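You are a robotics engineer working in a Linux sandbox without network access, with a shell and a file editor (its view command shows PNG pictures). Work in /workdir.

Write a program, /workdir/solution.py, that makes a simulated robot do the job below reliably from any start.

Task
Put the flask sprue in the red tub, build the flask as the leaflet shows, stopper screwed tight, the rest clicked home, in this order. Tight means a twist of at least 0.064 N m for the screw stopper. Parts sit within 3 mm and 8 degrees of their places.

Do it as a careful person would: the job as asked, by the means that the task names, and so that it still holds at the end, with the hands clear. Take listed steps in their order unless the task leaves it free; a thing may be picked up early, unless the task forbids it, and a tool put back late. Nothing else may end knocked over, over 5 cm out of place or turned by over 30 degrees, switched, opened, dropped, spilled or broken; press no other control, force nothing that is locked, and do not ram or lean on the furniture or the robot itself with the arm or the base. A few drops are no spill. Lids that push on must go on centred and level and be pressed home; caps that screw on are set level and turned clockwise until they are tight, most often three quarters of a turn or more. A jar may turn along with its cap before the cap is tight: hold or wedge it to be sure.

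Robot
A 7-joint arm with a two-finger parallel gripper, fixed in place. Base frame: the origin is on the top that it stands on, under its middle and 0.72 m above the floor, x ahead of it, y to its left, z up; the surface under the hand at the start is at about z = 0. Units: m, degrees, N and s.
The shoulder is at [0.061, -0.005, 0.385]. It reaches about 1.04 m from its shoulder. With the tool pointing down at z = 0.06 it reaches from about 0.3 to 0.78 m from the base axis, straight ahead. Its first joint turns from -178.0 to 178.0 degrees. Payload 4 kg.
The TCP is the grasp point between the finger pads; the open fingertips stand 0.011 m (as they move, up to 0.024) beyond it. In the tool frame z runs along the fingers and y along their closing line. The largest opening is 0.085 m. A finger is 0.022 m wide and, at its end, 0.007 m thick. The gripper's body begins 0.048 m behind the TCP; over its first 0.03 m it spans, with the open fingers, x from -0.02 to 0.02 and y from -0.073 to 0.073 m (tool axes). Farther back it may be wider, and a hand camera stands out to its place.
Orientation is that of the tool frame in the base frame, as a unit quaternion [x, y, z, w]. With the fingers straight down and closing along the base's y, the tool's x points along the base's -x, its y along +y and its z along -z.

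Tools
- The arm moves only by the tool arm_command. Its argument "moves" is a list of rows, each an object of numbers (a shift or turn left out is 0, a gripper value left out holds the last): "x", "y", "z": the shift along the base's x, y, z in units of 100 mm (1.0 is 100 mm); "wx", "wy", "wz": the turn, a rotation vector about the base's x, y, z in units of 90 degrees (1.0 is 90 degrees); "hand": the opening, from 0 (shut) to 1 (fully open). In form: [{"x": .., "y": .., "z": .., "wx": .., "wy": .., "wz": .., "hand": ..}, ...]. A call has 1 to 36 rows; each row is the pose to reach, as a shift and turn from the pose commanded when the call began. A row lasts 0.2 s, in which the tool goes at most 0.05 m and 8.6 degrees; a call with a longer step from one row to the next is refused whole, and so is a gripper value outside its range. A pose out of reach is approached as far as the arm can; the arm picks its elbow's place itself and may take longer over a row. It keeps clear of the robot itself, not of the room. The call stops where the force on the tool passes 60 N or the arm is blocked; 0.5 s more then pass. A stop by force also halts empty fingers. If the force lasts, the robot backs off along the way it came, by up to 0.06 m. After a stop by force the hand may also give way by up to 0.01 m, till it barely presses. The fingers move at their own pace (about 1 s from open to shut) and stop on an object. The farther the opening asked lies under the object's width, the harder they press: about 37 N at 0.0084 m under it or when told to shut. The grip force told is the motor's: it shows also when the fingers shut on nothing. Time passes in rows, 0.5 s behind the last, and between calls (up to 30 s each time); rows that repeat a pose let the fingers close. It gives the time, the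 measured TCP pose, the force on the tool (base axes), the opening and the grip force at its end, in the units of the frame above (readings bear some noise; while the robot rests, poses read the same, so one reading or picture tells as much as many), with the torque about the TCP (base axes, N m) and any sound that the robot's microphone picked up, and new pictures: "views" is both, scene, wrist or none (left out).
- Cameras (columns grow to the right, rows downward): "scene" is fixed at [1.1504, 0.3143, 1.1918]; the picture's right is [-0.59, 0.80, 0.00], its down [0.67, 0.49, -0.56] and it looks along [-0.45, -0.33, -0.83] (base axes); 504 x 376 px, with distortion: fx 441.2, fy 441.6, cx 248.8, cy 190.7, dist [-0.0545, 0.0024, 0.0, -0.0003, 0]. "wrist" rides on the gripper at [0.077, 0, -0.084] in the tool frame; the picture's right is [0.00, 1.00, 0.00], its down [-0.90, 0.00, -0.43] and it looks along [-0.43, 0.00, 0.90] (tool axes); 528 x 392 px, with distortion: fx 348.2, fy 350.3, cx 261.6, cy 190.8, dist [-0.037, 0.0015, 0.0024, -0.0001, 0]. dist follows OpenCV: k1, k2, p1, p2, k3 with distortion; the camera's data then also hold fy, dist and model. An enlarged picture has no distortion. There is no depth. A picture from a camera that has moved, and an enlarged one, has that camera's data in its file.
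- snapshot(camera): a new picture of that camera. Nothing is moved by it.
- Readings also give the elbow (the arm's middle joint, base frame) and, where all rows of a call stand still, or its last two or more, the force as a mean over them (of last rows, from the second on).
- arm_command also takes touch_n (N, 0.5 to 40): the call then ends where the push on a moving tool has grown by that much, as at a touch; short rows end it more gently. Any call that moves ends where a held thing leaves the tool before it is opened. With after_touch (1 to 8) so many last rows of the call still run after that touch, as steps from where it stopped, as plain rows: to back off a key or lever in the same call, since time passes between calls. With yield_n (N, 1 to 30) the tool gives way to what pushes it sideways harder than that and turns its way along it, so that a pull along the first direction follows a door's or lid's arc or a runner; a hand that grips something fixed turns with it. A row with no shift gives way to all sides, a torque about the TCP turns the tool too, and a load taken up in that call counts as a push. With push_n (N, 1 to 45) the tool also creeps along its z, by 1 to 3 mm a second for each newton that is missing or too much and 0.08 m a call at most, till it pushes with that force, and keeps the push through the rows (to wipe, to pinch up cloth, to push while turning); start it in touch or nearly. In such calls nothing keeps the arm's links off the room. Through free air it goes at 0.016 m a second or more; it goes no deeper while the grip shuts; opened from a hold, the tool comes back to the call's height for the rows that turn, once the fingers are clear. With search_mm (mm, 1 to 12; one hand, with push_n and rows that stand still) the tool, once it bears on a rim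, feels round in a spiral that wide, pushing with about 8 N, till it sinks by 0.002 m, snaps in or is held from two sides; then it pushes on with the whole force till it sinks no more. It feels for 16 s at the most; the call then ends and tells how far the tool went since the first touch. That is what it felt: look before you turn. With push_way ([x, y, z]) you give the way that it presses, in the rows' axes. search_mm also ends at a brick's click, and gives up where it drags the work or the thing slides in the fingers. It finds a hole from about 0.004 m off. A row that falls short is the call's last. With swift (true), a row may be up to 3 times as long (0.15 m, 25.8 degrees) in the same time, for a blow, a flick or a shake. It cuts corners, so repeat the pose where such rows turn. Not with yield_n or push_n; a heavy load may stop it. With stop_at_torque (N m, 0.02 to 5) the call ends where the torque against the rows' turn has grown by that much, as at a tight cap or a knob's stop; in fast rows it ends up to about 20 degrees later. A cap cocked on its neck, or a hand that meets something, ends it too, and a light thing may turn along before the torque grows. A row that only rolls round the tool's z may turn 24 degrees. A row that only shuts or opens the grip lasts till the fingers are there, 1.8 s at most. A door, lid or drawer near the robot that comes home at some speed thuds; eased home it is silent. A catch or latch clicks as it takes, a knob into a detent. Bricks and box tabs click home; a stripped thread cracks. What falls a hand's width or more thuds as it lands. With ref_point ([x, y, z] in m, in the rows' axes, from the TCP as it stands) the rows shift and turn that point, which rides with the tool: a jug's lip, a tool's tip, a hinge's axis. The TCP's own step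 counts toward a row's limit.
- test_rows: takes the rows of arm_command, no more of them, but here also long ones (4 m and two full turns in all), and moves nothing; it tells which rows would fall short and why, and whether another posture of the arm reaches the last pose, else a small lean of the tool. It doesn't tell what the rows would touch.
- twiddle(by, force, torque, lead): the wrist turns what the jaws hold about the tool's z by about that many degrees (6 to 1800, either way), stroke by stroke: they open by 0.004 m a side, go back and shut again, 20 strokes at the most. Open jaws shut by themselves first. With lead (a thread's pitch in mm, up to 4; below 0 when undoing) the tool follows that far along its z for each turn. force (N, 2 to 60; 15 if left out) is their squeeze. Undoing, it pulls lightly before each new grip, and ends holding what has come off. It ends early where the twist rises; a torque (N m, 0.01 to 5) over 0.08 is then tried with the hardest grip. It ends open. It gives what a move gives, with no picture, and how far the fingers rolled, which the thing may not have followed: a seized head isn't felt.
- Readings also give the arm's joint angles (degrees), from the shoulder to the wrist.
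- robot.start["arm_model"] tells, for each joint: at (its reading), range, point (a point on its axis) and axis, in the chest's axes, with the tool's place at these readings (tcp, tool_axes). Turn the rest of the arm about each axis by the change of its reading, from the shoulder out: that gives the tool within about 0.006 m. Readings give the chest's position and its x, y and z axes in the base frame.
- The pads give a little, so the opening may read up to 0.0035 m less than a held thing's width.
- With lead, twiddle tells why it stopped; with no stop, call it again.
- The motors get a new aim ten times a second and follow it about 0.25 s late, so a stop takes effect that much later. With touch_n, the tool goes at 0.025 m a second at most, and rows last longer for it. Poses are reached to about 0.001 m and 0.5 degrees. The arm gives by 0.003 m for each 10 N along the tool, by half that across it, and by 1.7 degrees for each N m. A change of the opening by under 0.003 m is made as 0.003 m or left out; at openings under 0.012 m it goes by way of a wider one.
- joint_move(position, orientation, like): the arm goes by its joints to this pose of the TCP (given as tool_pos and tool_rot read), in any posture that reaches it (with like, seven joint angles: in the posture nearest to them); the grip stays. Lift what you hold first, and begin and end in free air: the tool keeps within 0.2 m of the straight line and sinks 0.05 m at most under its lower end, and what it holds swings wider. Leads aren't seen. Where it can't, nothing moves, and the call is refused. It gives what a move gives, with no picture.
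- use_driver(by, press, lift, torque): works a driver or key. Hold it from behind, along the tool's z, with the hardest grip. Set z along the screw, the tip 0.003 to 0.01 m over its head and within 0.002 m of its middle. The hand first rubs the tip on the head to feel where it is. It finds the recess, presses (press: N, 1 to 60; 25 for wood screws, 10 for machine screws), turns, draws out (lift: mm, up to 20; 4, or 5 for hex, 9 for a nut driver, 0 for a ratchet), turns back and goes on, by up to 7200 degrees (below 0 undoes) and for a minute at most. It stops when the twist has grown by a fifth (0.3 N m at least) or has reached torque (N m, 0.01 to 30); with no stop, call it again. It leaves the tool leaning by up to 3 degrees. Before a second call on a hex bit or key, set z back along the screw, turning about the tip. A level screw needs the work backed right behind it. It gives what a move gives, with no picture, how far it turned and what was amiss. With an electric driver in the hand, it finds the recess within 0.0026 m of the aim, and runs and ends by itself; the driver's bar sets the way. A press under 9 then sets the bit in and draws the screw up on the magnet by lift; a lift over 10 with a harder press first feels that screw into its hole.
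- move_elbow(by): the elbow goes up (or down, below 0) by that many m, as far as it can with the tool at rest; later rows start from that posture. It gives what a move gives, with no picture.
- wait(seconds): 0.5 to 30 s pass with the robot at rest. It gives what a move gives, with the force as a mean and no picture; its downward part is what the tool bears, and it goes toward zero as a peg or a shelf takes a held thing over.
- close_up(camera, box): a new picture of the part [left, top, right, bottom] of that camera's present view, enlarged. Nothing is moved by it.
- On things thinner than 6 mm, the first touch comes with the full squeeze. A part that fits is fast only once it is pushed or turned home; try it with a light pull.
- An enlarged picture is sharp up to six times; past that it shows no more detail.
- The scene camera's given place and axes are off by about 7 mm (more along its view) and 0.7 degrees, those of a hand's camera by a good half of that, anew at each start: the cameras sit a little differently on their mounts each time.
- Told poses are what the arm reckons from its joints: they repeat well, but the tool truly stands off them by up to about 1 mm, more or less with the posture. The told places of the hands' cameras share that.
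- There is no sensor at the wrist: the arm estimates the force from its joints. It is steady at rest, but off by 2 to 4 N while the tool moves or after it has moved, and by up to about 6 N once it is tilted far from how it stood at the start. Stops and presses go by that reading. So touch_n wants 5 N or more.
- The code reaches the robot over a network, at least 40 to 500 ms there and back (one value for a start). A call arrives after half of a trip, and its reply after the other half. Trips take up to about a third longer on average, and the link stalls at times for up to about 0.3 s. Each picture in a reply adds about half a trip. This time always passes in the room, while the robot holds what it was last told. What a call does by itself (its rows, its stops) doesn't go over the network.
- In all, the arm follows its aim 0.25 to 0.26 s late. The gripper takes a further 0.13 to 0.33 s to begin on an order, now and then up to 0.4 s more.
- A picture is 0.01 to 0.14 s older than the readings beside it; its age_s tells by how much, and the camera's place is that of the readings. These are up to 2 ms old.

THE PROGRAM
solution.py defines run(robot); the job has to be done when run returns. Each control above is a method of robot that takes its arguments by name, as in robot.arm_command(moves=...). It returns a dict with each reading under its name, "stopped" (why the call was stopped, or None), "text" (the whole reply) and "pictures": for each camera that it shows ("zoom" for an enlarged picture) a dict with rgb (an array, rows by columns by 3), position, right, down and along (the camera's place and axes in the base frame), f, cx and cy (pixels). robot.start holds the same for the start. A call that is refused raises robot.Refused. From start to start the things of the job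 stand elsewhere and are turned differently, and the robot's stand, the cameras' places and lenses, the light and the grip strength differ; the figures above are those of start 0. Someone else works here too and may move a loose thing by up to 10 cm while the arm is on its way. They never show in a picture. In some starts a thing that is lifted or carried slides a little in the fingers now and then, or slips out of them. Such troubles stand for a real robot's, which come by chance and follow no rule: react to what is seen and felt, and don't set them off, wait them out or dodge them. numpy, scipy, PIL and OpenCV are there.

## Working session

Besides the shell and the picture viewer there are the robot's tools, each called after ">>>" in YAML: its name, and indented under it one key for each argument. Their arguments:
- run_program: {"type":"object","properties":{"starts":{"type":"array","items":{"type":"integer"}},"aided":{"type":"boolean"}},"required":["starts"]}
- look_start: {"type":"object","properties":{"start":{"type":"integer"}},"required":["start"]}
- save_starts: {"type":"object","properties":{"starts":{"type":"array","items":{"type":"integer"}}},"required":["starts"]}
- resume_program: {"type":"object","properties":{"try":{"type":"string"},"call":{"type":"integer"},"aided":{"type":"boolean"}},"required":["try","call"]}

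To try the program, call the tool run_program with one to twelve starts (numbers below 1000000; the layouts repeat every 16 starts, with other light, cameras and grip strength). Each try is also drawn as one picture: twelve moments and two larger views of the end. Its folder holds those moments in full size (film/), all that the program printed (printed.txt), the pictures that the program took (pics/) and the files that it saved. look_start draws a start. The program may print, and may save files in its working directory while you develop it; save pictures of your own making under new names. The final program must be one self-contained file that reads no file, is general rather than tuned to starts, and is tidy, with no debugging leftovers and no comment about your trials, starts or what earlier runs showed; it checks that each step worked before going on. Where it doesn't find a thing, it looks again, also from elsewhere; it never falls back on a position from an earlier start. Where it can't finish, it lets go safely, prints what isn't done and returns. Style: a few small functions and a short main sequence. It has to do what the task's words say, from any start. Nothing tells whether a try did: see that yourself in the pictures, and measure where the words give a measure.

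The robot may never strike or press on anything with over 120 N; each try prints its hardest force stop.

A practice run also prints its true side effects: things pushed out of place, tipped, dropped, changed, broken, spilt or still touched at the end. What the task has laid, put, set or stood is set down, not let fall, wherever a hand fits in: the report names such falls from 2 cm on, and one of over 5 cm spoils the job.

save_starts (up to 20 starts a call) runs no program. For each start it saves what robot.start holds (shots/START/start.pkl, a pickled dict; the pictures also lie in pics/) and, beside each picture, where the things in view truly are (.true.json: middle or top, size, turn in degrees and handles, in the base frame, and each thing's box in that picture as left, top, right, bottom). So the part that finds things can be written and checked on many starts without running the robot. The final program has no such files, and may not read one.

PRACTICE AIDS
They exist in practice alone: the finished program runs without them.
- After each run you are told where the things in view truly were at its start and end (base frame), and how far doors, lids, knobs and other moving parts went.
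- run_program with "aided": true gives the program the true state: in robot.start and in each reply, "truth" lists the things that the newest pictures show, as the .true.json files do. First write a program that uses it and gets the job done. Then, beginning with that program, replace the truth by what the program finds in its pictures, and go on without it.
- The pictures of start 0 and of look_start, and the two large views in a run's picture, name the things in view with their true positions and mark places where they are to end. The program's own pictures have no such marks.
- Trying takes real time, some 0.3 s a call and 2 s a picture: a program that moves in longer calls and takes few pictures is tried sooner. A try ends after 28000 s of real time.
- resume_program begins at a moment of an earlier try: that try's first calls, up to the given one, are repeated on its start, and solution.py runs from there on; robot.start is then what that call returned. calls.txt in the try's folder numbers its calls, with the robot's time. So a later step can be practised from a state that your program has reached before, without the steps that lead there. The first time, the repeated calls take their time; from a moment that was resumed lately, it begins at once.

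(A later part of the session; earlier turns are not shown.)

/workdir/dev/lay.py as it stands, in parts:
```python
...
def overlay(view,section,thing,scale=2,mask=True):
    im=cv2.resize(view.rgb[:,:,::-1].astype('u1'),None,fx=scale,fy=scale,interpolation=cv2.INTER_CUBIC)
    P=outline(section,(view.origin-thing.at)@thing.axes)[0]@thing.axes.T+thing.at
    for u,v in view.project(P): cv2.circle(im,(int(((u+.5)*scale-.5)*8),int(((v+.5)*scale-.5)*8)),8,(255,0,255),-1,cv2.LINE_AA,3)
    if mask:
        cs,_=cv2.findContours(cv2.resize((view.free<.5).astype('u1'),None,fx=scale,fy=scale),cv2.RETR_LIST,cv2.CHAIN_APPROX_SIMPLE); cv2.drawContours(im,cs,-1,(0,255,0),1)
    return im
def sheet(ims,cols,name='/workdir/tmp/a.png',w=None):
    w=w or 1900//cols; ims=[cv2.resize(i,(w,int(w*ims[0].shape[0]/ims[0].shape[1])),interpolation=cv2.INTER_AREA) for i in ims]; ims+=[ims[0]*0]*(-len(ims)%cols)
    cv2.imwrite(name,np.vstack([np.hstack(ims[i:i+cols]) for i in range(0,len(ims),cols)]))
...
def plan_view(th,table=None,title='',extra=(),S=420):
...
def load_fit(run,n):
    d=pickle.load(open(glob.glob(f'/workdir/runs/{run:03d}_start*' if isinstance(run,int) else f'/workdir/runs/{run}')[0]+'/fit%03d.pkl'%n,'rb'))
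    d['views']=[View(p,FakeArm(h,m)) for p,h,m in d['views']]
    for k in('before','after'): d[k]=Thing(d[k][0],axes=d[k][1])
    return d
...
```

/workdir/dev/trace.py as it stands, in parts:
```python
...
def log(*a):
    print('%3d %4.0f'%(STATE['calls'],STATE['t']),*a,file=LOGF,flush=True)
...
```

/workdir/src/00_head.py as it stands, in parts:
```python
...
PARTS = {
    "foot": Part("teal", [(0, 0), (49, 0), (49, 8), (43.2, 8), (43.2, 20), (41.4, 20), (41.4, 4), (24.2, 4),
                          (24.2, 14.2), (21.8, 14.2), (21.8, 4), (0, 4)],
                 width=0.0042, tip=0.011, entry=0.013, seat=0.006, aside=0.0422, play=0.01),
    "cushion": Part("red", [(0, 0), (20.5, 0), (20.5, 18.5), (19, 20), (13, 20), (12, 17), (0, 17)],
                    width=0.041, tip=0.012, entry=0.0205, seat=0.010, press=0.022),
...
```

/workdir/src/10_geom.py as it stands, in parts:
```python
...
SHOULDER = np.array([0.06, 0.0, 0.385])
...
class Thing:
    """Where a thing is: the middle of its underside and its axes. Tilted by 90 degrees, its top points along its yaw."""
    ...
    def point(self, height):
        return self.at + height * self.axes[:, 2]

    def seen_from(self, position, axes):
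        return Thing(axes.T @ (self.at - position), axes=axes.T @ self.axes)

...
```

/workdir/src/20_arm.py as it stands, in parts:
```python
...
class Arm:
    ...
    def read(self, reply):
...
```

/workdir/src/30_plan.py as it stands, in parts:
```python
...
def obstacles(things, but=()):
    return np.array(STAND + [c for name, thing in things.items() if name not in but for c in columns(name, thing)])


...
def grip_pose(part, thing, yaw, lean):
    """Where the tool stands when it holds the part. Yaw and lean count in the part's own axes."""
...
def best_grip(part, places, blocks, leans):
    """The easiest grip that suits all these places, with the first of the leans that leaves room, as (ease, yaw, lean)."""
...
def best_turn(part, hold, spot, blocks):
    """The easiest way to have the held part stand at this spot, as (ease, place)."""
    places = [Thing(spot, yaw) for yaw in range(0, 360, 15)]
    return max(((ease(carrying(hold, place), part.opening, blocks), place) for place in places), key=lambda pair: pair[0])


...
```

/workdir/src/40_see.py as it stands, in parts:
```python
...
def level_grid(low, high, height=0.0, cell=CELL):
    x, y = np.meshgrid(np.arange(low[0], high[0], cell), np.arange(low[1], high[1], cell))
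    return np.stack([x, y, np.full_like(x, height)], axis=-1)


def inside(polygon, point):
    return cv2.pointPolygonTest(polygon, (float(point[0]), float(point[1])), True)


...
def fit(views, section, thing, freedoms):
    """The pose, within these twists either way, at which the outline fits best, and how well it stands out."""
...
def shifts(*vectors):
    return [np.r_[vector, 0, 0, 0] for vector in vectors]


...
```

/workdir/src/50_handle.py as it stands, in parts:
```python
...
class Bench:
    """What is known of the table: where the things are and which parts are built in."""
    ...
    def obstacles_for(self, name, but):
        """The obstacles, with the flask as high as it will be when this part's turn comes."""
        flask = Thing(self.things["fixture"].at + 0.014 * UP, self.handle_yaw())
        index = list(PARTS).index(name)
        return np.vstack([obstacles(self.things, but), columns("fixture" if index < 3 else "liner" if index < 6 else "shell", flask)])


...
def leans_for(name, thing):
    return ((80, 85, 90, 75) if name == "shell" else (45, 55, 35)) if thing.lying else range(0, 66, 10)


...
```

```bash
cd /workdir && cat src/60_job.py dev/trace.py dev/log.sh dev/state.sh build.sh
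```

```text
# ---------------------------------------------------------------- the sprue

def look_round(arm, bench, thing, top, size):
    """Two close views of a standing thing from opposite sides, with the open fingers well over its top."""
    views, swing = [], bearing(thing.at - SHOULDER)
    first = 90 if wrap(yaw_and_lean(arm.axes)[0] - swing) > 0 else -90
    for yaw in (first, -first):
        travel(arm, np.r_[thing.at[:2], top + 0.05], attitude(swing + yaw), obstacles(bench.things), 0.085)
        views.append(arm.look(np.r_[thing.at[:2], top], size))
    return views


def find_handle(views, shell):
    """The yaw at which a narrow bar of the shell's colour stands out from it, and how clearly."""
    yaws = np.arange(0.0, 360.0, 0.5)
    ahead, left = (np.array([heading(yaw + by) for yaw in yaws])[:, None] for by in (0, 90))
    bar = shell.at + 0.134 * UP + ahead * np.linspace(0.056, 0.078, 10)[:, None]
    scores = 0.0
    for view in views:
        colour = np.maximum(view.likeness("mint"), view.likeness("teal"))
        own, *beside = (np.mean([view.sample(colour, bar + by * left).mean(axis=1) for by in offsets], axis=0)
                        for offsets in (np.linspace(-0.007, 0.007, 8), np.linspace(0.008, 0.012, 4), np.linspace(-0.012, -0.008, 4)))
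        scores += np.maximum(own - np.maximum(*beside), 0)
    near = np.abs(wrap(yaws - yaws[np.argmax(scores)])) < 8
    return bearing(np.maximum(scores[near] - scores.max() / 2, 0) @ ahead[near, 0]), scores.max()


def measure_shell(arm, bench, top):
    """Find the standing shell's axis and handle."""
    shell = bench.things["shell"]
    views = look_round(arm, bench, shell, top, 0.16)
    shell, sharp = fit(views, PARTS["shell"].section, shell, on_table(shell, 0.012))
    yaw, clear = find_handle(views, shell)
    if sharp < PARTS["shell"].sharp or clear < 0.2:
        raise Trouble("the shell is not where it was")
    bench.things["shell"] = Thing(shell.at, yaw)


def pry_pose(shell, towards, side):
    """Fingers astride the sprue's post, leaning so that their ends bear on the shell's rim; also that point of the rim."""
    axes = attitude(towards, 25) if side > 0 else attitude(towards + 180, -25)
    rim = shell.point(0.195) + 0.019 * heading(towards)
    return rim - axes @ [0.006 * side, 0.0, 0.0244], axes, rim


def pry_sprue(arm, bench):
    """Grip the sprue by its post and lever it out over the shell's rim."""
    shell, blocks = bench.things["shell"], obstacles(bench.things, but=["shell"])
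    towards, side = max(itertools.product(range(0, 360, 15), (1, -1)),
                        key=lambda way: ease(pry_pose(shell, *way)[:2], 0.016, blocks))
    position, axes, rim = pry_pose(shell, towards, side)
    travel(arm, position + 0.07 * UP, axes, obstacles(bench.things), 0.022)
    arm.settle(position + 0.008 * UP, axes)
    arm.rise(-0.02, step=0.002, touch_n=10)
    if not arm.stopped or abs(arm.position[2] - position[2]) > 0.005:
        raise Trouble("the fingers did not find the shell's rim")
    arm.rise(-0.003, step=0.002)
    arm.grip(0.0)
    if arm.opening < 0.005:
        raise Trouble("the sprue's post is not between the fingers")
    arm.heard.clear()
    lever = turn(np.cross(UP, heading(towards)), 1.5)
    for _ in range(8):
        if not arm.heard:
            arm.move(rim + lever @ (arm.position - rim), lever @ arm.axes, step=0.002)
    if not arm.heard:
        raise Trouble("the sprue did not come loose")
    arm.holding, arm.hold = "sprue", Thing(shell.point(0.1845)).seen_from(arm.position, arm.axes)
    arm.rise(0.03, step=0.005)


def put_in_tub(arm, bench):
    """Set the held sprue down on the floor of the tub."""
    things = bench.things
    for _ in range(3):
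        position, axes = max((carrying(arm.hold, Thing(things["tub"].at + 0.004 * UP, yaw)) for yaw in range(0, 360, 15)),
                             key=lambda pose: ease(pose, 0.03, obstacles(things, but=["tub"])))
        travel(arm, position + 0.2 * UP, axes, obstacles(things))
        found = find_fittings([arm.look()], bench.table, ["tub"])
        still = found and np.linalg.norm(found["tub"].at - things["tub"].at) < 0.015
        things.update(found)
        if still:
            break
    else:
        raise Trouble("the tub is not where it was")
    if arm.opening < 0.005:
        raise Trouble("the sprue is not held")
    arm.follow(climb(position, axes, arm.position[2])[:1:-1])
    arm.move(position + 0.015 * UP, axes, step=0.005, touch_n=8)
    lower(arm, -0.005)
    if underside(arm) > 0.014:
        raise Trouble("the sprue did not reach the tub's floor")
    arm.grip(0.03)
    arm.holding = None
    arm.rise(0.07, step=0.015)


def remove_sprue(arm, bench):
    bench.require("shell")
    if bench.things["shell"].lying:
        stage(arm, bench, "shell")
    measure_shell(arm, bench, 0.248)
    pry_sprue(arm, bench)
    put_in_tub(arm, bench)


# ---------------------------------------------------------------- building

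def measure_part(arm, bench, name):
    """Find the part that was just put on the flask; returns how far it stands over its seat."""
    part, thing = PARTS[name], bench.things[name]
    views = look_round(arm, bench, thing, thing.at[2] + part.height, 2 * part.radius + 0.03)
    thing, sharp = fit(views, part.section, thing, shifts(*(0.005 * np.eye(3))))
    if sharp < part.sharp:
        raise Trouble(f"the {name} is not on the flask")
    bench.things[name] = Thing(thing.at, bench.things[name].yaw)
    return thing.at[2] - part.seat


def push_home(arm, force):
    """Push with this force until a click is heard, or for a few seconds, then ease off."""
    for _ in range(2):
        if not arm.heard:
            arm.push(force, rows=8)
    arm.push(2, rows=5)


def press(arm, bench, name):
    """Press the part down with the fingertips; returns how far it stands over its seat."""
    part, thing = PARTS[name], bench.things[name]
    reach = part.height + fingertip(part.press)
    arm.move(thing.at + (reach + 0.02) * UP, opening=part.press)
    arm.grip(part.press)
    arm.rise(part.seat - 0.002 + reach - arm.position[2], step=0.003, touch_n=6)
    push_home(arm, part.snap or 8)
    high = arm.position[2] - reach - part.seat
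    bench.things[name] = Thing(np.r_[thing.at[:2], part.seat + high])
    arm.rise(0.04)
    return high


def set_on(arm, bench, name, place):
    """Lower the held part into the flask, feeling for the way in if it bears on a rim."""
    part = PARTS[name]
    position, axes = carrying(arm.hold, place)
    above = (part.entry + 0.008 - place.at[2]) * UP
    travel(arm, position + above, axes, obstacles(bench.things))
    check_grip(arm)
    measure_hold(arm)
    position, axes = carrying(arm.hold, place)
    arm.settle(position + above, axes)
    arm.heard.clear()
    for _ in range(3):
        lower(arm, part.release)
        if underside(arm) < part.release + 0.002:
            return
        arm.push(8, rows=3, search_mm=4)
        arm.push(2, rows=3)
    raise Trouble(f"the {name} does not go in")


def add_part(arm, bench, name):
    part, things = PARTS[name], bench.things
    bench.require(name)
    base = things["foot" if name == "shell" else bench.built[-1] if bench.built else "fixture"]
    place = Thing(np.r_[base.at[:2], part.release], bench.handle_yaw())
    if name == "shell":
        measure_shell(arm, bench, part.height)
        fetch(arm, bench, name, place)
    else:
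        fetch(arm, bench, name)
        place = best_turn(part, arm.hold, place.at, obstacles(things, but=["fixture", *bench.built]))[1]
    set_on(arm, bench, name, place)
    if part.snap and part.release == part.seat:
        push_home(arm, part.snap)
    let_go(arm, bench)
    bench.built.append(name)
    if part.press is not None:
        press(arm, bench, name)
    if name == "stopper":
        measure_part(arm, bench, name)
        screw_stopper(arm, bench)
    high = measure_part(arm, bench, name)


def twist(arm, bench, position, width, by, **options):
    """Grip the flask on its axis, turn the hand by this angle and let go."""
    axes = attitude(bearing(position - SHOULDER) - by / 2)
    travel(arm, position + 0.04 * UP, axes, obstacles(bench.things), width + 0.014)
    arm.settle(position, axes)
    arm.grip(width - 0.009)
    if options:
        arm.push(options["push_n"], rows=3)
    arm.follow([(arm.position, turn(UP, angle) @ arm.axes) for angle in np.linspace(0, by, int(abs(by) / 2.5) + 2)[1:]], **options)
    if options:
        arm.push(2, rows=3)
    arm.grip(width + 0.014)
    arm.rise(0.04)


def screw_stopper(arm, bench):
    """Screw the stopper down, then twist it under a push until the whole flask turns along in its nest."""
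    part, things = PARTS["stopper"], bench.things
    position, axes = grip_pose(part, things["stopper"], bearing(things["stopper"].at - SHOULDER) + 60 - things["stopper"].yaw, 0)
    travel(arm, position + 0.03 * UP, axes, obstacles(things), part.opening)
    arm.settle(position, axes)
    arm.read(arm.robot.twiddle(by=660, force=15, torque=0.075, lead=3))
    arm.rise(0.03)
    things["stopper"] = Thing(np.r_[things["stopper"].at[:2], part.seat])
    for _ in range(10):
        measure_shell(arm, bench, part.seat + part.height)
        before = things["shell"].yaw
        twist(arm, bench, things["shell"].at * [1, 1, 0] + (part.seat + part.tip + fingertip(part.width)) * UP, part.width, -60,
              push_n=10, push_way=[0, 0, -1], stop_at_torque=0.2)
        measure_shell(arm, bench, part.seat + part.height)
        if wrap(before - things["shell"].yaw) > 2.0:
            break
    for _ in range(3):
        off = wrap(bench.handle_yaw() - things["shell"].yaw)
        if abs(off) < 2.5:
            break
        twist(arm, bench, things["shell"].point(0.1805 + fingertip(0.062)), 0.062, off)
        measure_shell(arm, bench, part.seat + part.height)


def recover(arm, bench):
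    """Free the hand without dropping anything and lift it clear."""
    if arm.holding in PARTS and abs(arm.opening - PARTS[arm.holding].width) < 0.003:
        arm.rise(0.04)
        name = arm.holding
        put_down(arm, bench, free_place(name, arm.hold, bench.table, bench.obstacles_for(name, but=[]), [arm.position * [1, 1, 0]]))
    else:
        arm.holding = None
        arm.grip(min(arm.opening + 0.008, 0.085))
        arm.rise(0.05)


def attempt(step, arm, bench, *arguments):
    """Do the step; after a mishap, free the hand, look over the table and try again."""
    for left in (3, 2, 1, 0):
        try:
            return step(arm, bench, *arguments)
        except Trouble:
            recover(arm, bench)
            if not left:
                raise
            survey(arm, bench)


def run(robot):
    arm, bench = Arm(robot), Bench(robot)
    survey(arm, bench)
    attempt(remove_sprue, arm, bench)
    for name in PARTS:
        if name == "liner":
            attempt(clear_fixture, arm, bench)
        attempt(add_part, arm, bench, name)


import pickle, time, traceback, functools
NAMES={'flask foot':'foot','liner cushion':'cushion','steel liner':'liner','rubber collar':'collar','tea strainer':'strainer','small flask shell':'shell','neck gasket':'gasket','screw stopper':'stopper','stopper spring':'spring','pouring button':'button','inner cup':'inner cup','flask cup':'cup','red tub':'tub','leaflet':'leaflet','flask sprue':'sprue'}
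RAW={}; STATE={'n':0,'t':0,'calls':0,'arm':None,'bench':None,'pic':0}; LOGF=open('log.txt','w')
def log(*a):
    print('%3d %4.0f'%(STATE['calls'],STATE['t']),*a,file=LOGF,flush=True)
def mm(v): return '('+' '.join('%.1f'%(x*1e3) for x in np.ravel(v))+')'
def fmt(v):
    if isinstance(v,Thing): return mm(v.at)+'y%.0f'%v.yaw+('t%.1f'%np.degrees(np.arccos(min(1,v.axes[2,2]))) if v.axes[2,2]<0.9999 else '')
    if isinstance(v,(float,np.floating)): return '%.4g'%v
    if isinstance(v,(tuple,list)): return '['+', '.join(fmt(x) for x in v[:4])+']'
    if isinstance(v,(str,int,np.integer)) or v is None: return str(v)
    return ''
def true(name):
    if name=='stopper' and 'shell' in RAW and 'stopper' in STATE['bench'].built: return true1(name)+' shell y%s'%RAW['shell']['yaw']
    return true1(name)
def true1(name):
    t=RAW.get(name)
    if not t or 'centre' not in t: return ''
    c=np.array(t['centre'],float)
    if name in PARTS and t['tilt']<45: c=c-UP*PARTS[name].height/2-(0.0175*heading(t['yaw']) if name=='shell' else 0)
    return 'TRUE%s y%s t%s'%(mm(c),t['yaw'],t['tilt'])
class Spy:
    def __init__(s,robot): s._r=robot; s.start=robot.start; s.Refused=robot.Refused; s.note(robot.start)
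    def note(s,r):
        for t in r.get('truth') or []: RAW[NAMES[t['name']]]=t
        STATE['t']=r.get('t',STATE['t'])
    def __getattr__(s,name):
        def call(**kw):
            STATE['calls']+=1
            try: r=getattr(s._r,name)(**kw)
            except s.Refused as e: STATE['calls']-=1; log('   REFUSED',name,str(e)[:150]); raise
            s.note(r)
            if name not in('close_up','snapshot'):
                odd=[l[:130] for l in r['text'].split('\n') if not l.startswith(('t:','tool_','wrist_f','torque','grip_w','finger_f','joint','elbow','chest','mean f'))]
                odd=['touch' if 'as much as was asked' in l else l for l in odd]
                opts={k:v for k,v in kw.items() if k in('push_n','search_mm','by','stop_at_torque')}
                if odd or (opts and set(opts)!={'push_n'}) or opts.get('push_n',0)>10: log('     ',name[:3],opts or '',mm(r['tool_pos']),'F',r['wrist_force'],'w%.1f'%(r['grip_width']*1e3),*odd)
            return r
        return call
def traced(name,what=None):
    f=globals()[name]
    @functools.wraps(f)
    def g(*a,**k):
        arm=STATE['arm']; held=arm.holding if arm else None
        if what=='head': log(name,*[fmt(x) for x in a if fmt(x)])
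        try: r=f(*a,**k)
        except Trouble as e:
            if not getattr(e,'told',0): log('!! TROUBLE in',name,':',e); e.told=1
            raise
        if what!='head':
            n=next((x for x in a if isinstance(x,str)),what or held)
            log('  ',name,*[fmt(x) for x in a if fmt(x)],'->',fmt(r),'|',fmt(STATE['bench'].things.get(n)) if name in('measure_part','measure_shell','let_go','put_down') else '',fmt(arm.hold.carried_to(arm.position,arm.axes))+' w%.1f'%(arm.opening*1e3) if arm.holding else '',true(n))
        return r
    globals()[name]=g
_fit=fit
def fit(views,section,thing,freedoms):
    r=_fit(views,section,thing,freedoms)
    if not STATE.get('quiet'):
        STATE['pic']+=1; n=next(k for k,p in PARTS.items() if p.section is section)
        log('      fit#%d'%STATE['pic'],n,'moved',mm(r[0].at-thing.at),'sharp %.2f'%r[1])
        pickle.dump(dict(views=[(v.picture,v.hand,v.mountv) for v in views],name=n,before=(thing.at,thing.axes),after=(r[0].at,r[0].axes),freedoms=freedoms,true=RAW.get(n)),open('fit%03d.pkl'%STATE['pic'],'wb'))
    return r
_look=Arm.look
def look(self,*a,**k):
    v=_look(self,*a,**k); v.hand=(self.position,self.axes,self.opening); v.mountv=self.mount; return v
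Arm.look=look
_fp=find_parts
def find_parts(views,area,names,things,*a,**k):
    STATE['quiet']=1; r=_fp(views,area,names,things,*a,**k); STATE['quiet']=0; STATE['n']+=1
    pickle.dump(dict(views=[(v.picture,v.hand) for v in views],mount=STATE['arm'].mount,table=area,raw=RAW,names=names,things={n:(t.at,t.axes) for n,t in things.items()}),open('parts%d.pkl'%STATE['n'],'wb'))
    log('   found',len(views),'views;',' '.join(n+(fmt(r[n]) if n in r else ' MISSING') for n in names if n not in r or n not in RAW or n=='shell' or np.hypot(*(r[n].at-RAW[n]['centre'])[:2])>0.003)); return r
_cal=calibrate
def calibrate(arm,f):
    r=_cal(arm,f); log('   calibrated',fmt(f),'->',fmt(r),'%.1f'%r.yaw,mm(arm.mount)); return r
def dump(tag):
    b,a=STATE['bench'],STATE['arm']
    log('STATE',tag,repr(dict(things={n:(t.at.round(5).tolist(),t.axes.round(5).tolist()) for n,t in b.things.items()},built=b.built,table=b.table.round(3).tolist() if b.table is not None else None,mount=a.mount.round(6).tolist(),extra={k:v for k,v in vars(b).items() if isinstance(v,(bool,set,str,float))})))
_ai=Arm.__init__; _bi=Bench.__init__
def ai(s,robot):
    if 'wrist' not in robot.start.get('pictures',{}): robot.start['pictures']={'wrist':robot.snapshot(camera='wrist')['pictures']['wrist'],'scene':robot.snapshot(camera='scene')['pictures']['scene']}
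    _ai(s,robot); STATE['arm']=s
def bi(s,robot): _bi(s,robot); STATE['bench']=s
Arm.__init__=ai; Bench.__init__=bi
for n in ('survey','stage','add_part','remove_sprue','pry_sprue','put_in_tub','screw_stopper','pick_up','recover','tighten','turn_flask'):
    if n in globals(): traced(n,'head')
for n,w in (('locate',None),('measure_hold',None),('put_down',None),('let_go',None),('measure_part',None),('measure_shell','shell'),('press',None),('set_on',None),('find_handle','shell'),('twist','stopper')):
    if n in globals(): traced(n,w)
for n in ('add_part','remove_sprue'):
    def wrapd(f):
        def g(*a): dump(fmt(a[-1])); return f(*a)
        return g
    globals()[n]=wrapd(globals()[n])
def restore(robot,d):
    arm,bench=Arm(robot),Bench(robot); arm.mount=np.array(d['mount']); bench.built=d['built']; bench.table=np.float32(d['table'])
    bench.things.update({n:Thing(a,axes=np.array(x)) for n,(a,x) in d['things'].items()}); vars(bench).update(d['extra']); return arm,bench
_run=run
def run(robot):
    try: (RESUME if 'RESUME' in globals() else _run)(Spy(robot))
    except Exception as e: log('' if isinstance(e,Trouble) else traceback.format_exc()[-1500:]); print(traceback.format_exc().strip().split('\n')[-1])
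    log('END')
#!/bin/bash
# usage: log.sh [start] ; newest run of that start
d=$(ls -d /workdir/runs/*_start${1:-*} | tail -1); grep -v ' STATE ' $d/log.txt | cut -c1-${W:-220}
#!/bin/bash
# usage: state.sh RUNDIRGLOB TAG  -> prints "SAVED=..." and the call number
l=$(grep " STATE $2 " /workdir/runs/$1/log.txt | head -${3:-1} | tail -1); echo "# call $(echo $l | cut -d' ' -f1)" >&2; echo "SAVED=$(echo "$l" | sed 's/^[^{]*//')"
#!/bin/bash
# usage: build.sh [extra files appended]
cd /workdir; cat src/*.py "$@" > solution.py; python -c "import ast;ast.parse(open('solution.py').read())"
```

View /workdir/start0/pics/000_scene.png

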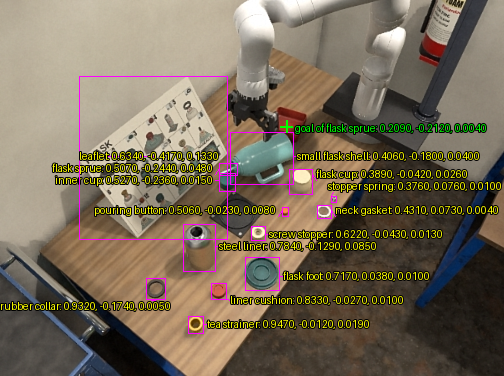

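```bash
cd /workdir && ./build.sh dev/trace.py && ls runs | tail -5
```

```text
036_start29
037_start8
038_start13
039_start13
040_start13
```

>>> run_program:
  starts: [13,0]
  aided: true

```text
start 13: the program ran to its end; ended at 336 s after 165 calls; force stops 0; side effects: none; picture: runs/041_start13/film.png
truly, at the start (base frame, m): flask sprue middle [0.402, -0.177, 0.216], turned 165.0 degrees; flask foot middle [0.594, 0.056, 0.01], turned 74.0 degrees; liner cushion middle [0.466, -0.024, 0.01], turned 95.0 degrees; steel liner middle [0.905, -0.339, 0.085], turned 174.0 degrees; rubber collar middle [0.771, -0.139, 0.005], turned -66.0 degrees; tea strainer middle [0.943, -0.014, 0.019], turned 125.0 degrees; inner cup middle [0.303, 0.047, 0.015], turned -159.0 degrees; small flask shell middle [0.385, -0.173, 0.098], turned 165.0 degrees; neck gasket middle [0.524, -0.219, 0.004], turned 52.0 degrees; screw stopper middle [0.691, -0.058, 0.013], turned -33.0 degrees; pouring button middle [0.546, -0.057, 0.008], turned -121.0 degrees; flask cup middle [0.362, -0.041, 0.026], turned -175.0 degrees
truly, at the end (base frame, m): flask foot middle [0.6, -0.141, 0.016], turned 61.0 degrees; liner cushion middle [0.6, -0.142, 0.02], turned 82.0 degrees; steel liner middle [0.905, -0.339, 0.085], turned 174.0 degrees; rubber collar middle [0.771, -0.139, 0.005], turned -66.0 degrees; tea strainer middle [0.943, -0.014, 0.019], turned 125.0 degrees; inner cup middle [0.303, 0.047, 0.015], turned -159.0 degrees; small flask shell middle [0.385, -0.173, 0.098], turned 164.0 degrees; neck gasket middle [0.524, -0.219, 0.004], turned 52.0 degrees; screw stopper middle [0.691, -0.058, 0.013], turned -33.0 degrees; pouring button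 middle [0.546, -0.057, 0.008], turned -121.0 degrees; flask cup middle [0.362, -0.041, 0.026], turned -175.0 degrees; leaflet middle [0.588, -0.375, 0.133], turned -178.0 degrees
Refused: row 8 steps farther than a row can; nothing moved

start 0: the program ran to its end; ended at 194 s after 85 calls; force stops 0; side effects: fl shell is still touched; picture: runs/041_start0/film.png
truly, at the start (base frame, m): flask sprue middle [0.507, -0.244, 0.048], turned 65.0 degrees; red tub top [0.209, -0.212, 0.004], turned -75.0 degrees; flask foot middle [0.717, 0.038, 0.01], turned -177.0 degrees; liner cushion middle [0.833, -0.027, 0.01], turned -122.0 degrees; steel liner middle [0.784, -0.129, 0.085], turned -139.0 degrees; rubber collar middle [0.932, -0.174, 0.005], turned -71.0 degrees; tea strainer middle [0.947, -0.012, 0.019], turned 34.0 degrees; stopper spring middle [0.376, 0.076, 0.01], turned 92.0 degrees; inner cup middle [0.527, -0.236, 0.015], turned 42.0 degrees; small flask shell middle [0.406, -0.18, 0.04], turned 65.0 degrees; neck gasket middle [0.431, 0.073, 0.004], turned -121.0 degrees; screw stopper middle [0.622, -0.043, 0.013], turned -175.0 degrees; pouring button middle [0.506, -0.023, 0.008], turned 57.0 degrees; flask cup middle [0.389, -0.042, 0.026], turned -74.0 degrees; leaflet middle [0.634, -0.417, 0.133], turned 178.0 degrees
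truly, at the end (base frame, m): flask sprue middle [0.387, -0.19, 0.388], turned 75.0 degrees; red tub top [0.209, -0.212, 0.004], turned -75.0 degrees; flask foot middle [0.717, 0.038, 0.01], turned -177.0 degrees; liner cushion middle [0.833, -0.027, 0.01], turned -122.0 degrees; steel liner middle [0.784, -0.129, 0.085], turned -139.0 degrees; rubber collar middle [0.932, -0.174, 0.005], turned -71.0 degrees; tea strainer middle [0.947, -0.012, 0.019], turned 34.0 degrees; stopper spring middle [0.376, 0.076, 0.01], turned 92.0 degrees; inner cup middle [0.527, -0.236, 0.015], turned 42.0 degrees; small flask shell middle [0.404, -0.171, 0.271], turned 75.0 degrees; neck gasket middle [0.431, 0.073, 0.004], turned -121.0 degrees; screw stopper middle [0.622, -0.043, 0.013], turned -175.0 degrees; pouring button middle [0.506, -0.023, 0.008], turned 57.0 degrees; flask cup middle [0.389, -0.042, 0.026], turned -74.0 degrees; red tub middle [0.209, -0.212, 0.023], turned -75.0 degrees; leaflet middle [0.634, -0.417, 0.133], turned 178.0 degrees
<run_path>.Trouble: the arm was stopped on its way: out of reach
```

```bash
cd /workdir && dev/log.sh 13 | tail -60; echo ------; dev/log.sh 0 | tail -40
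```

```text
110  215       arm  (589.4 -180.6 40.9) F [1.6, 1.0, 1.6] w4.2 touch
110  215    set_on foot (600.0 -140.2 6.0)y-15 -> None |  (600.1 -140.1 5.7)y-15 w4.2 TRUE(601.0 -140.0 6.0) y59.0 t0
112  218    let_go -> None | (600.1 -140.1 5.7)y-15  TRUE(600.0 -139.0 6.0) y59.0 t0
120  240       fit#5 foot moved (0.0 0.7 0.4) sharp 0.24
120  240    measure_part foot -> 0.000119 | (600.2 -139.4 6.1)y-15  TRUE(600.0 -139.0 6.0) y59.0 t0
120  240 add_part cushion
120  240 pick_up cushion 0 0
124  248       fit#6 cushion moved (-0.8 0.8 0.0) sharp 0.45
124  248    locate cushion (466.1 -24.6 0.0)y0 -> (465.3 -23.8 0.0)y0 |   TRUE(466.0 -24.0 0.0) y95.0 t0
128  254       fit#7 cushion moved (-0.1 0.2 0.0) sharp 0.41
128  254    locate cushion (465.3 -23.8 0.0)y0 -> (465.1 -23.6 0.0)y0 |   TRUE(466.0 -24.0 0.0) y95.0 t0
135  264       fit#8 cushion moved (-0.8 0.2 -1.2) sharp 0.36
135  264    measure_hold -> [(599.1 -138.4 28.0)y-15, 0.3554] |  (599.9 -138.6 29.2)y-15 w39.5 TRUE(600.0 -139.0 29.0) y79.0 t0
138  269       arm  (600.0 -139.5 51.0) F [1.8, 0.7, -0.4] w39.5 touch
139  280       arm {'push_n': 8, 'search_mm': 4} (598.7 -142.0 44.5) F [-0.1, 0.7, 1.4] w39.5 the tool went since the first touch: [-0.0009, -0.0022, -0.0051] stopped in row 3: it sank and bears again, or is held from tw
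141  283    set_on cushion (600.2 -139.4 10.0)y-15 -> None |  (599.4 -142.2 8.7)y-16 w39.5 TRUE(600.0 -142.0 10.0) y82.0 t0
143  286    let_go -> None | (599.4 -142.2 8.7)y-16  TRUE(600.0 -142.0 10.0) y82.0 t0
150  299    press cushion -> -0.0004552 |   TRUE(600.0 -142.0 10.0) y82.0 t0
158  321       fit#9 cushion moved (0.8 0.5 1.0) sharp 0.37
158  321    measure_part cushion -> 0.0005031 | (600.1 -141.7 10.5)y0  TRUE(600.0 -142.0 10.0) y82.0 t0
158  321 stage button
158  321 !! TROUBLE in stage : there is no free place for the button
158  321 recover
160  325 survey
164  334    REFUSED arm_command row 8 steps farther than a row can; nothing moved
164  334 ng handling of the above exception, another exception occurred:

Traceback (most recent call last):
  File "solution.py", line 1262, in run
    try: (RESUME if 'RESUME' in globals() else _run)(Spy(robot))
         ~~~~~~~~~~~~~~~~~~~~~~~~~~~~~~~~~~~~~~~~~~~^^^^^^^^^^^^
  File "solution.py", line 1161, in run
    attempt(clear_fixture, arm, bench)
    ~~~~~~~^^^^^^^^^^^^^^^^^^^^^^^^^^^
  File "solution.py", line 1152, in attempt
    survey(arm, bench)
    ~~~~~~^^^^^^^^^^^^
  File "solution.py", line 1210, in g
    try: r=f(*a,**k)
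           ~^^^^^^^^
  File "solution.py", line 769, in survey
    travel(arm, *next_station(find_table([bench.scene] + views), views), obstacles(things), 0.085)
    ~~~~~~^^^^^^^^^^^^^^^^^^^^^^^^^^^^^^^^^^^^^^^^^^^^^^^^^^^^^^^^^^^^^^^^^^^^^^^^^^^^^^^^^^^^^^^^
  File "solution.py", line 365, in travel
    if not (arm.follow(up[1:]) and arm.swing(posture(*up[-1], arm.joints), 12.0) and arm.swing(goal)
            ~~~~~~~~~~^^^^^^^^
  File "solution.py", line 221, in follow
    self.read(self.robot.arm_command(moves=rows, **options))
              ~~~~~~~~~~~~~~~~~~~~~~^^^^^^^^^^^^^^^^^^^^^^^
  File "solution.py", line 1194, in call
    try: r=getattr(s._r,name)(**kw)
           ~~~~~~~~~~~~~~~~~~^^^^^^
Refused: row 8 steps farther than a row can; nothing moved

164  334 END
------
  0    0 survey
 65  128    calibrated (600.0 -143.5 0.0)y87 -> (600.1 -139.9 0.0)y-270 -269.8 (-1.7 0.7 3.6 0.5 -4.1 2.2)
 65  128    found 9 views; shell(312.2 -154.0 48.0)y-25t90.0
 65  128 remove_sprue
 65  128 stage shell
 65  128 pick_up shell -0 85
 69  158       fit#1 shell moved (0.2 0.2 0.0) sharp 0.21
 69  158    locate shell (312.2 -154.0 48.0)y-25t90.0 -> (312.4 -153.7 48.0)y-25t90.0 |   TRUE(406.0 -180.0 40.0) y65.0 t90
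 73  164       fit#2 shell moved (-0.1 -0.6 0.0) sharp 0.15
 73  164    locate shell (312.4 -153.7 48.0)y-25t90.0 -> (312.2 -154.3 48.0)y-24t90.0 |   TRUE(406.0 -180.0 40.0) y65.0 t90
 81  186       fit#3 shell moved (-4.0 -1.1 4.2) sharp 0.12
 81  186    measure_hold -> [(385.6 -191.5 34.3)y15, 0.1157] |  (385.6 -191.5 34.3)y15 w50.8 TRUE(400.5 -188.9 30.5) y75.0 t6
 83  190       arm  (382.7 -191.8 205.3) F [2.7, 4.6, -1.0] w50.8 touch
 83  190 !! TROUBLE in put_down : something is in the way of the shell
 83  190 recover
 85  194       arm  (382.0 -191.1 373.7) F [1.7, 5.1, -2.4] w50.8 out of reach, approached as far as the arm can: row 4 (row 4: joint 6, 7 at its end (1 is at the shoulder); short by 0.009 m and 0
 85  194 !! TROUBLE in put_down : the arm was stopped on its way: out of reach
 85  194 
 85  194 END
```

View /workdir/runs/041_start0/film.png

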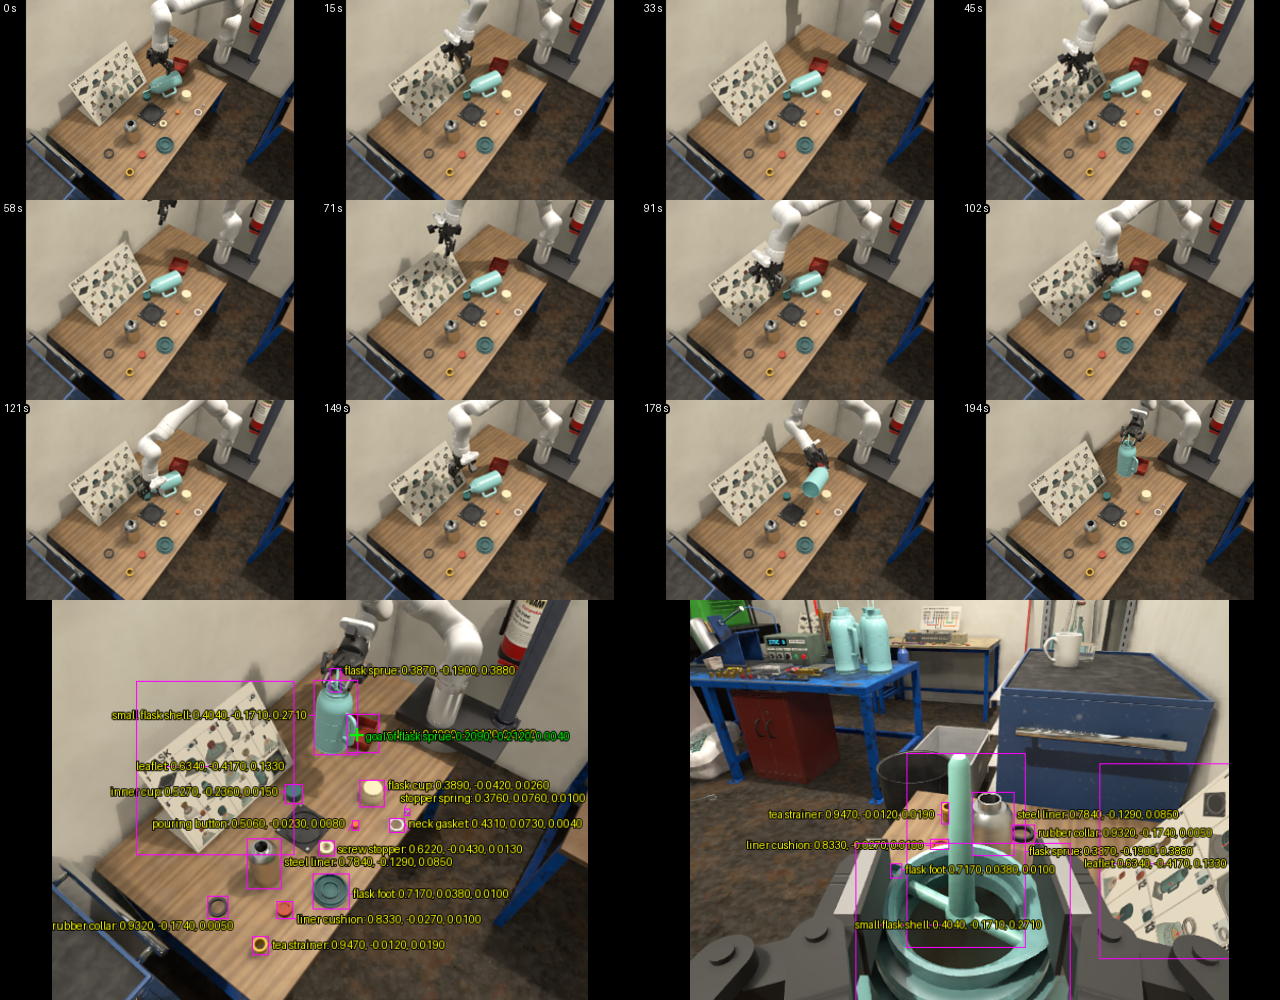

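```bash
cd /workdir && cat dev/fits.py dev/lay.py dev/plansim.py; tail -22 runs/041_start0/calls.txt | cut -c1-200; ls runs/041_start0
```

```text
exec(open('/workdir/dev/lay.py').read())
ims=[]
for n in map(int,sys.argv[2:]):
    d=load_fit(sys.argv[1] if '_' in sys.argv[1] else int(sys.argv[1]),n)
    for v in d['views']: ims.append(overlay(v,PARTS[d['name']].section,d['after']))
sheet(ims,min(len(ims),3) if len(ims)!=4 else 2,w=800 if len(ims) in(1,2,4) else 600)
import pickle,json,glob,sys
exec(open('/workdir/src/00_head.py').read()); exec(open('/workdir/src/10_geom.py').read()); exec(open('/workdir/src/30_plan.py').read()); exec(open('/workdir/dev/aided.py').read())
FIX={0:(.600,-.140),1:(.594,-.131),2:(.489,.257),3:(.49,.275),4:(.603,-.147),5:(.331,-.107),6:(.594,-.142),7:(.6,-.148),8:(.603,-.133),9:(.351,-.505),10:(.597,-.153),11:(.337,-.532),12:(.394,.465),13:(.600,-.140),14:(.601,.252),15:(.58,-.144)}
def layout(k):
    things={}
    for f in sorted(glob.glob(f'/workdir/shots/{k}/pics/*.true.json')):
        j=json.load(open(f)); absorb(j if isinstance(j,list) else j['things'],things)
    things['fixture']=Thing(np.r_[FIX[k],0.0],0); return things
def start(k): return pickle.load(open(f'/workdir/shots/{k}/start.pkl','rb'))
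class FakeArm:
    def __init__(s,hand,mount=np.zeros(6)): s.position,s.axes,s.opening=hand; s.mount=mount
def surveys():
    for f in sorted(glob.glob('/workdir/runs/*/survey.pkl')):
        d=pickle.load(open(f,'rb')); k=int(f.split('start')[1].split('/')[0]); th={}; absorb(list(d['raw'].values()),th); th['fixture']=Thing(np.r_[FIX[k%16],0.0],0)
        yield k,[View(p,FakeArm(h)) for p,h in d['views']],d['table'],th
exec(open('/workdir/src/40_see.py').read())
def overlay(view,section,thing,scale=2,mask=True):
    im=cv2.resize(view.rgb[:,:,::-1].astype('u1'),None,fx=scale,fy=scale,interpolation=cv2.INTER_CUBIC)
    P=outline(section,(view.origin-thing.at)@thing.axes)[0]@thing.axes.T+thing.at
    for u,v in view.project(P): cv2.circle(im,(int(((u+.5)*scale-.5)*8),int(((v+.5)*scale-.5)*8)),8,(255,0,255),-1,cv2.LINE_AA,3)
    if mask:
        cs,_=cv2.findContours(cv2.resize((view.free<.5).astype('u1'),None,fx=scale,fy=scale),cv2.RETR_LIST,cv2.CHAIN_APPROX_SIMPLE); cv2.drawContours(im,cs,-1,(0,255,0),1)
    return im
def sheet(ims,cols,name='/workdir/tmp/a.png',w=None):
    w=w or 1900//cols; ims=[cv2.resize(i,(w,int(w*ims[0].shape[0]/ims[0].shape[1])),interpolation=cv2.INTER_AREA) for i in ims]; ims+=[ims[0]*0]*(-len(ims)%cols)
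    cv2.imwrite(name,np.vstack([np.hstack(ims[i:i+cols]) for i in range(0,len(ims),cols)]))
exec(open('/workdir/src/45_find.py').read())
def plan_view(th,table=None,title='',extra=(),S=420):
    im=np.full((int(1.9*S),int(1.5*S),3),255,np.uint8); px=lambda p:(int((p[0]+.3)*S),int((.95-p[1])*S))
    if table is not None: cv2.fillPoly(im,[np.array([px(p) for p in table.reshape(-1,2)])],(179,222,245))
    for c in STAND: cv2.circle(im,px(c),int(c[2]*S),(150,150,150),-1)
    for n,t in th.items():
        if n=='sprue': continue
        for c in columns(n,t): cv2.circle(im,px(c),max(1,int(c[2]*S)),{'leaflet':(220,220,220),'tub':(0,0,255),'fixture':(0,0,0),'shell':(200,200,0)}.get(n,(255,80,80)),-1)
    for n,t in th.items(): cv2.putText(im,n,px(t.at),0,.4,(0,110,0),1,cv2.LINE_AA)
    for r in (.32,.66): cv2.circle(im,px((.06,0)),int(r*S),(100,100,100),1)
    for p in extra: cv2.circle(im,px(p),3,(255,0,255),-1)
    cv2.putText(im,title,(10,30),0,1,(0,0,0),2); return im
def load_fit(run,n):
    d=pickle.load(open(glob.glob(f'/workdir/runs/{run:03d}_start*' if isinstance(run,int) else f'/workdir/runs/{run}')[0]+'/fit%03d.pkl'%n,'rb'))
    d['views']=[View(p,FakeArm(h,m)) for p,h,m in d['views']]
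    for k in('before','after'): d[k]=Thing(d[k][0],axes=d[k][1])
    return d
def raw2(v): return cv2.resize(v.rgb[:,:,::-1].astype('u1'),None,fx=2,fy=2,interpolation=cv2.INTER_CUBIC)
exec(open('/workdir/dev/lay.py').read())
exec(open('/workdir/src/50_handle.py').read())
import time
FIX[9]=(.351,-.505)
LOG=[]
def pick_up(arm,bench,name,yaw,lean):
    part=PARTS[name]; pose=grip_pose(part,bench.things[name],yaw,lean); r=room(*pose,part.opening,obstacles(bench.things,but=[name]))
    arm.hold=bench.things.pop(name).seen_from(*pose); arm.holding=name; LOG.append(f"{name}[{lean:.0f},{r*1e3:.0f}]")
def put_down(arm,bench,place):
    bench.things[arm.holding]=place; LOG[-1]+='>>(%.2f,%.2f)'%tuple(place.at[:2]); arm.holding=None
class A: pass
def simulate(th,tag):
    b=Bench.__new__(Bench); b.things=th; b.built=[]; th.pop('sprue',None); arm=A(); LOG.clear(); t=time.time()
    b.table=find_table([View(start(tag%16)['pictures']['scene'])]); first=dict(th)
    try:
        if th['shell'].lying: stage(arm,b,'shell')
        for name in PARTS:
            if name=='liner': LOG.append('|'); clear_fixture(arm,b); LOG.append('|')
            if name not in th: b.built.append(name); continue
            part=PARTS[name]; goal=Thing(th['fixture'].at+part.seat*UP,b.handle_yaw())
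            fetch(arm,b,name,*([goal] if name=='shell' else []))
            if name!='shell':
                e,goal=best_turn(part,arm.hold,goal.at,obstacles(th,but=b.built+['fixture']))
                if e<0.005: LOG.append('!!tight%.0f'%(e*1e3))
            th[name]=goal; b.built.append(name)
    except Trouble as e: LOG.append('TROUBLE '+str(e))
    print(tag,round(time.time()-t),' '.join(l for l in LOG if '>>' in l or '[' not in l or int(l.split(',')[1][:-1])<8))
    return first
def full(k,S={}):
    if not S: S.update({k%16:th for k,_,tb,th in surveys()})
    th=layout(k); th.update(S.get(k,{}))
    if 'leaflet' not in th: th['leaflet']=Thing([.55,0.08,0],90) if k==2 else Thing([.55,-.3,0],90)
    th['fixture']=Thing(th['fixture'].at,45 if k in(9,11,12) else 0); return th
if __name__=='__main__':
    for k in range(16): simulate(full(k),k)
64 127.9 s arm_command
65 128.4 s close_up
66 149.2 s arm_command
67 155.0 s joint_move
68 157.5 s arm_command
69 158.1 s close_up
70 159.7 s arm_command
71 160.9 s arm_command
72 164.2 s arm_command
73 164.7 s close_up
74 166.3 s arm_command
75 168.1 s arm_command
76 169.9 s arm_command
77 172.0 s arm_command
78 178.2 s joint_move
79 184.3 s joint_move
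80 185.8 s arm_command
81 186.3 s close_up
82 188.0 s arm_command
83 189.8 s arm_command
84 191.2 s arm_command
85 194.2 s arm_command
calls.txt
film
film.png
fit001.pkl
fit002.pkl
fit003.pkl
log.txt
parts1.pkl
pics
printed.txt
solution.py
```

```bash
cd /workdir && dev/state.sh 041_start13 cushion > tmp/saved.py && cat > tmp/t1.py <<'EOF'
exec(open('/workdir/dev/lay.py').read())
exec(open('/workdir/src/50_handle.py').read())
exec(open('/workdir/tmp/saved.py').read())
b=Bench.__new__(Bench); b.built=['foot','cushion']; b.table=np.float32(SAVED['table']); b.things={n:Thing(a,axes=np.array(x)) for n,(a,x) in SAVED['things'].items()}
b.things['cushion']=Thing([.6,-.14,.01])
print(b.table.reshape(-1,2))
th=b.things; name='button'; part=PARTS[name]
g=best_grip(part,[th[name]],obstacles(th,but=[name]),leans_for(name,th[name])); print(g)
hold=th[name].seen_from(*grip_pose(part,th[name],*g[1:]))
blocks=b.obstacles_for(name,but=[name])
grid=level_grid((0.12, -0.7), (0.8, 0.7), cell=0.015).reshape(-1, 3); table=b.table
spots = np.array([spot for spot in grid if 0.32 < np.linalg.norm((spot - SHOULDER)[:2]) < 0.66 and inside(table, spot) > part.radius + 0.03])
wide = blocks[:, 2] + 0.03 * (blocks[:, 3] > 0.08) + 0.04 * (name == "shell") * (blocks[:, 3] > 0.03)
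gaps = (np.linalg.norm(spots[:, None, :2] - blocks[:, :2], axis=2) - wide).min(axis=1) - part.radius
print(len(spots),(gaps>0.008).sum())
for s in spots[np.argsort(-gaps)[:5]]:
    f,p=best_turn(part,hold,s,blocks); print(s,f,best_grip(part,[p],blocks,[0]))
cv2.imwrite('tmp/a.png',plan_view(th,table,extra=spots[gaps>0.008]))
EOF
python tmp/t1.py; python dev/fits.py 041_start0 3; cp tmp/a.png tmp/b.png
```

```text
[[ 1.058  0.101]
 [ 0.842  0.107]
 [ 0.134  0.107]
 [-0.136 -0.079]
 [-0.142 -0.265]
 [-0.142 -0.481]
 [-0.136 -0.541]
 [ 0.968 -0.541]
 [ 1.004 -0.535]
 [ 1.022 -0.517]
 [ 1.058 -0.181]]
(np.float64(0.004895817426794353), 105, -50)
1010 329
[0.51  0.065 0.   ] 0.007621667133405533 (np.float64(0.017932192092488992), 90, 0)
[0.525 0.065 0.   ] 0.007463653610848122 (np.float64(0.01792957525226917), 75, 0)
[0.54  0.065 0.   ] 0.007434788964580365 (np.float64(0.017927118924126587), 75, 0)
[0.495 0.065 0.   ] 0.00779259336769738 (np.float64(0.017934985588794937), 105, 0)
[0.555 0.065 0.   ] 0.007303221059869908 (np.float64(0.01792519113820476), 45, 0)# call 120
```

View /workdir/tmp/b.png

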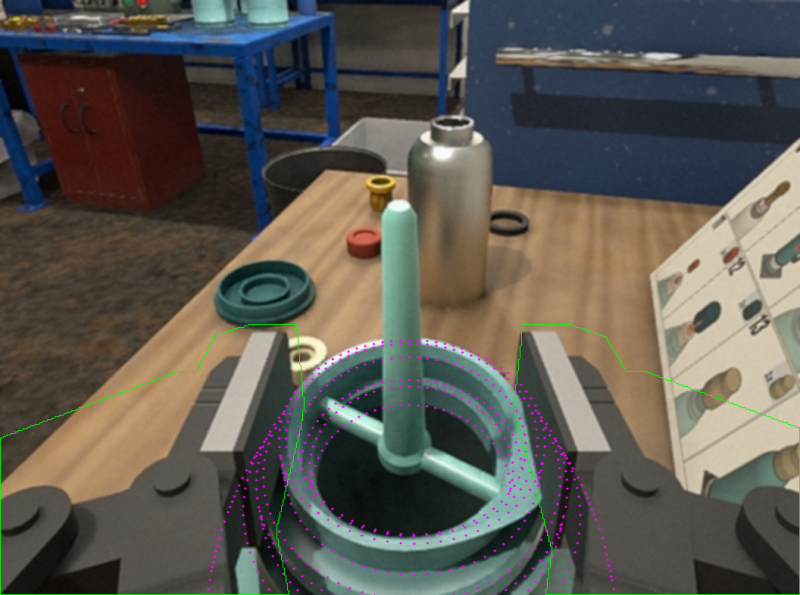

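```bash
cd /workdir && cat > tmp/t2.py <<'EOF'
exec(open('/workdir/dev/lay.py').read())
import re
ims=[]
for run in sorted(glob.glob('/workdir/runs/0[34]*_start*')):
    try: L=open(run+'/log.txt').read().split('\n')
    except: continue
    for i,l in enumerate(L):
        if 'measure_hold' in l and 'fit#' in L[i-1]:
            n=int(re.search(r'fit#(\d+)',L[i-1]).group(1)); d=load_fit(run.split('/')[-1],n)
            part=PARTS[d['name']]; v=d['views'][0]; dd=pickle.load(open(run+'/fit%03d.pkl'%n,'rb')); pos,axes,op=dd['views'][0][1]
            th=d['before']; w=0.12*axes[:,1]
            fr=shifts(0.006*axes[:,0],0.006*axes[:,2])+[np.r_[np.cross(w,th.point(part.height/2)-th.point(part.tip)),w]]
            f,s=fit([v],part.section,th,fr); f2,s2=fit([v],part.section,th,fr[:2])
            print(run[-11:],d['name'],'tilt %.1f'%np.degrees(Rotation.from_matrix(f.axes@th.axes.T).as_rotvec()@axes[:,1]),((f.point(part.tip)-th.point(part.tip))@axes*1e3).round(1),'%.2f'%s,'| no tilt',((f2.at-th.at)@axes*1e3).round(1),'%.2f'%s2,d['true'] and d['true']['tilt'])
            ims.append(overlay(v,part.section,f))
sheet(ims[-6:],3,w=600)
EOF
python tmp/t2.py
```

```text
038_start13 foot tilt 0.1 [ 0.4 -0.  -1.3] 0.26 | no tilt [ 0.4 -0.  -1.3] 0.26 0
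038_start13 cushion tilt -1.4 [-1.2  0.   0.8] 0.36 | no tilt [-0.4 -0.  -0. ] 0.35 0
038_start13 liner tilt 4.5 [-2.6 -0.   3.3] 0.17 | no tilt [ 0.4 -0.  -0.9] 0.25 1
038_start13 liner tilt 1.2 [-1.   0.   2.9] 0.23 | no tilt [ 0.4 -0.  -1. ] 0.26 0
038_start13 collar tilt -1.0 [-1.1  0.  -1.2] 0.35 | no tilt [-0.9 -0.  -1.3] 0.34 0
/041_start0 shell tilt 1.7 [-4.6 -0.   6.4] 0.07 | no tilt [ 3.8  0.  -4.6] 0.12 6
041_start13 foot tilt 0.5 [ 0.3 -0.  -0.4] 0.25 | no tilt [ 0.2  0.  -0.5] 0.25 0
041_start13 cushion tilt -1.1 [-1.2 -0.   1.7] 0.36 | no tilt [-0.8 -0.   1.2] 0.36 0
```

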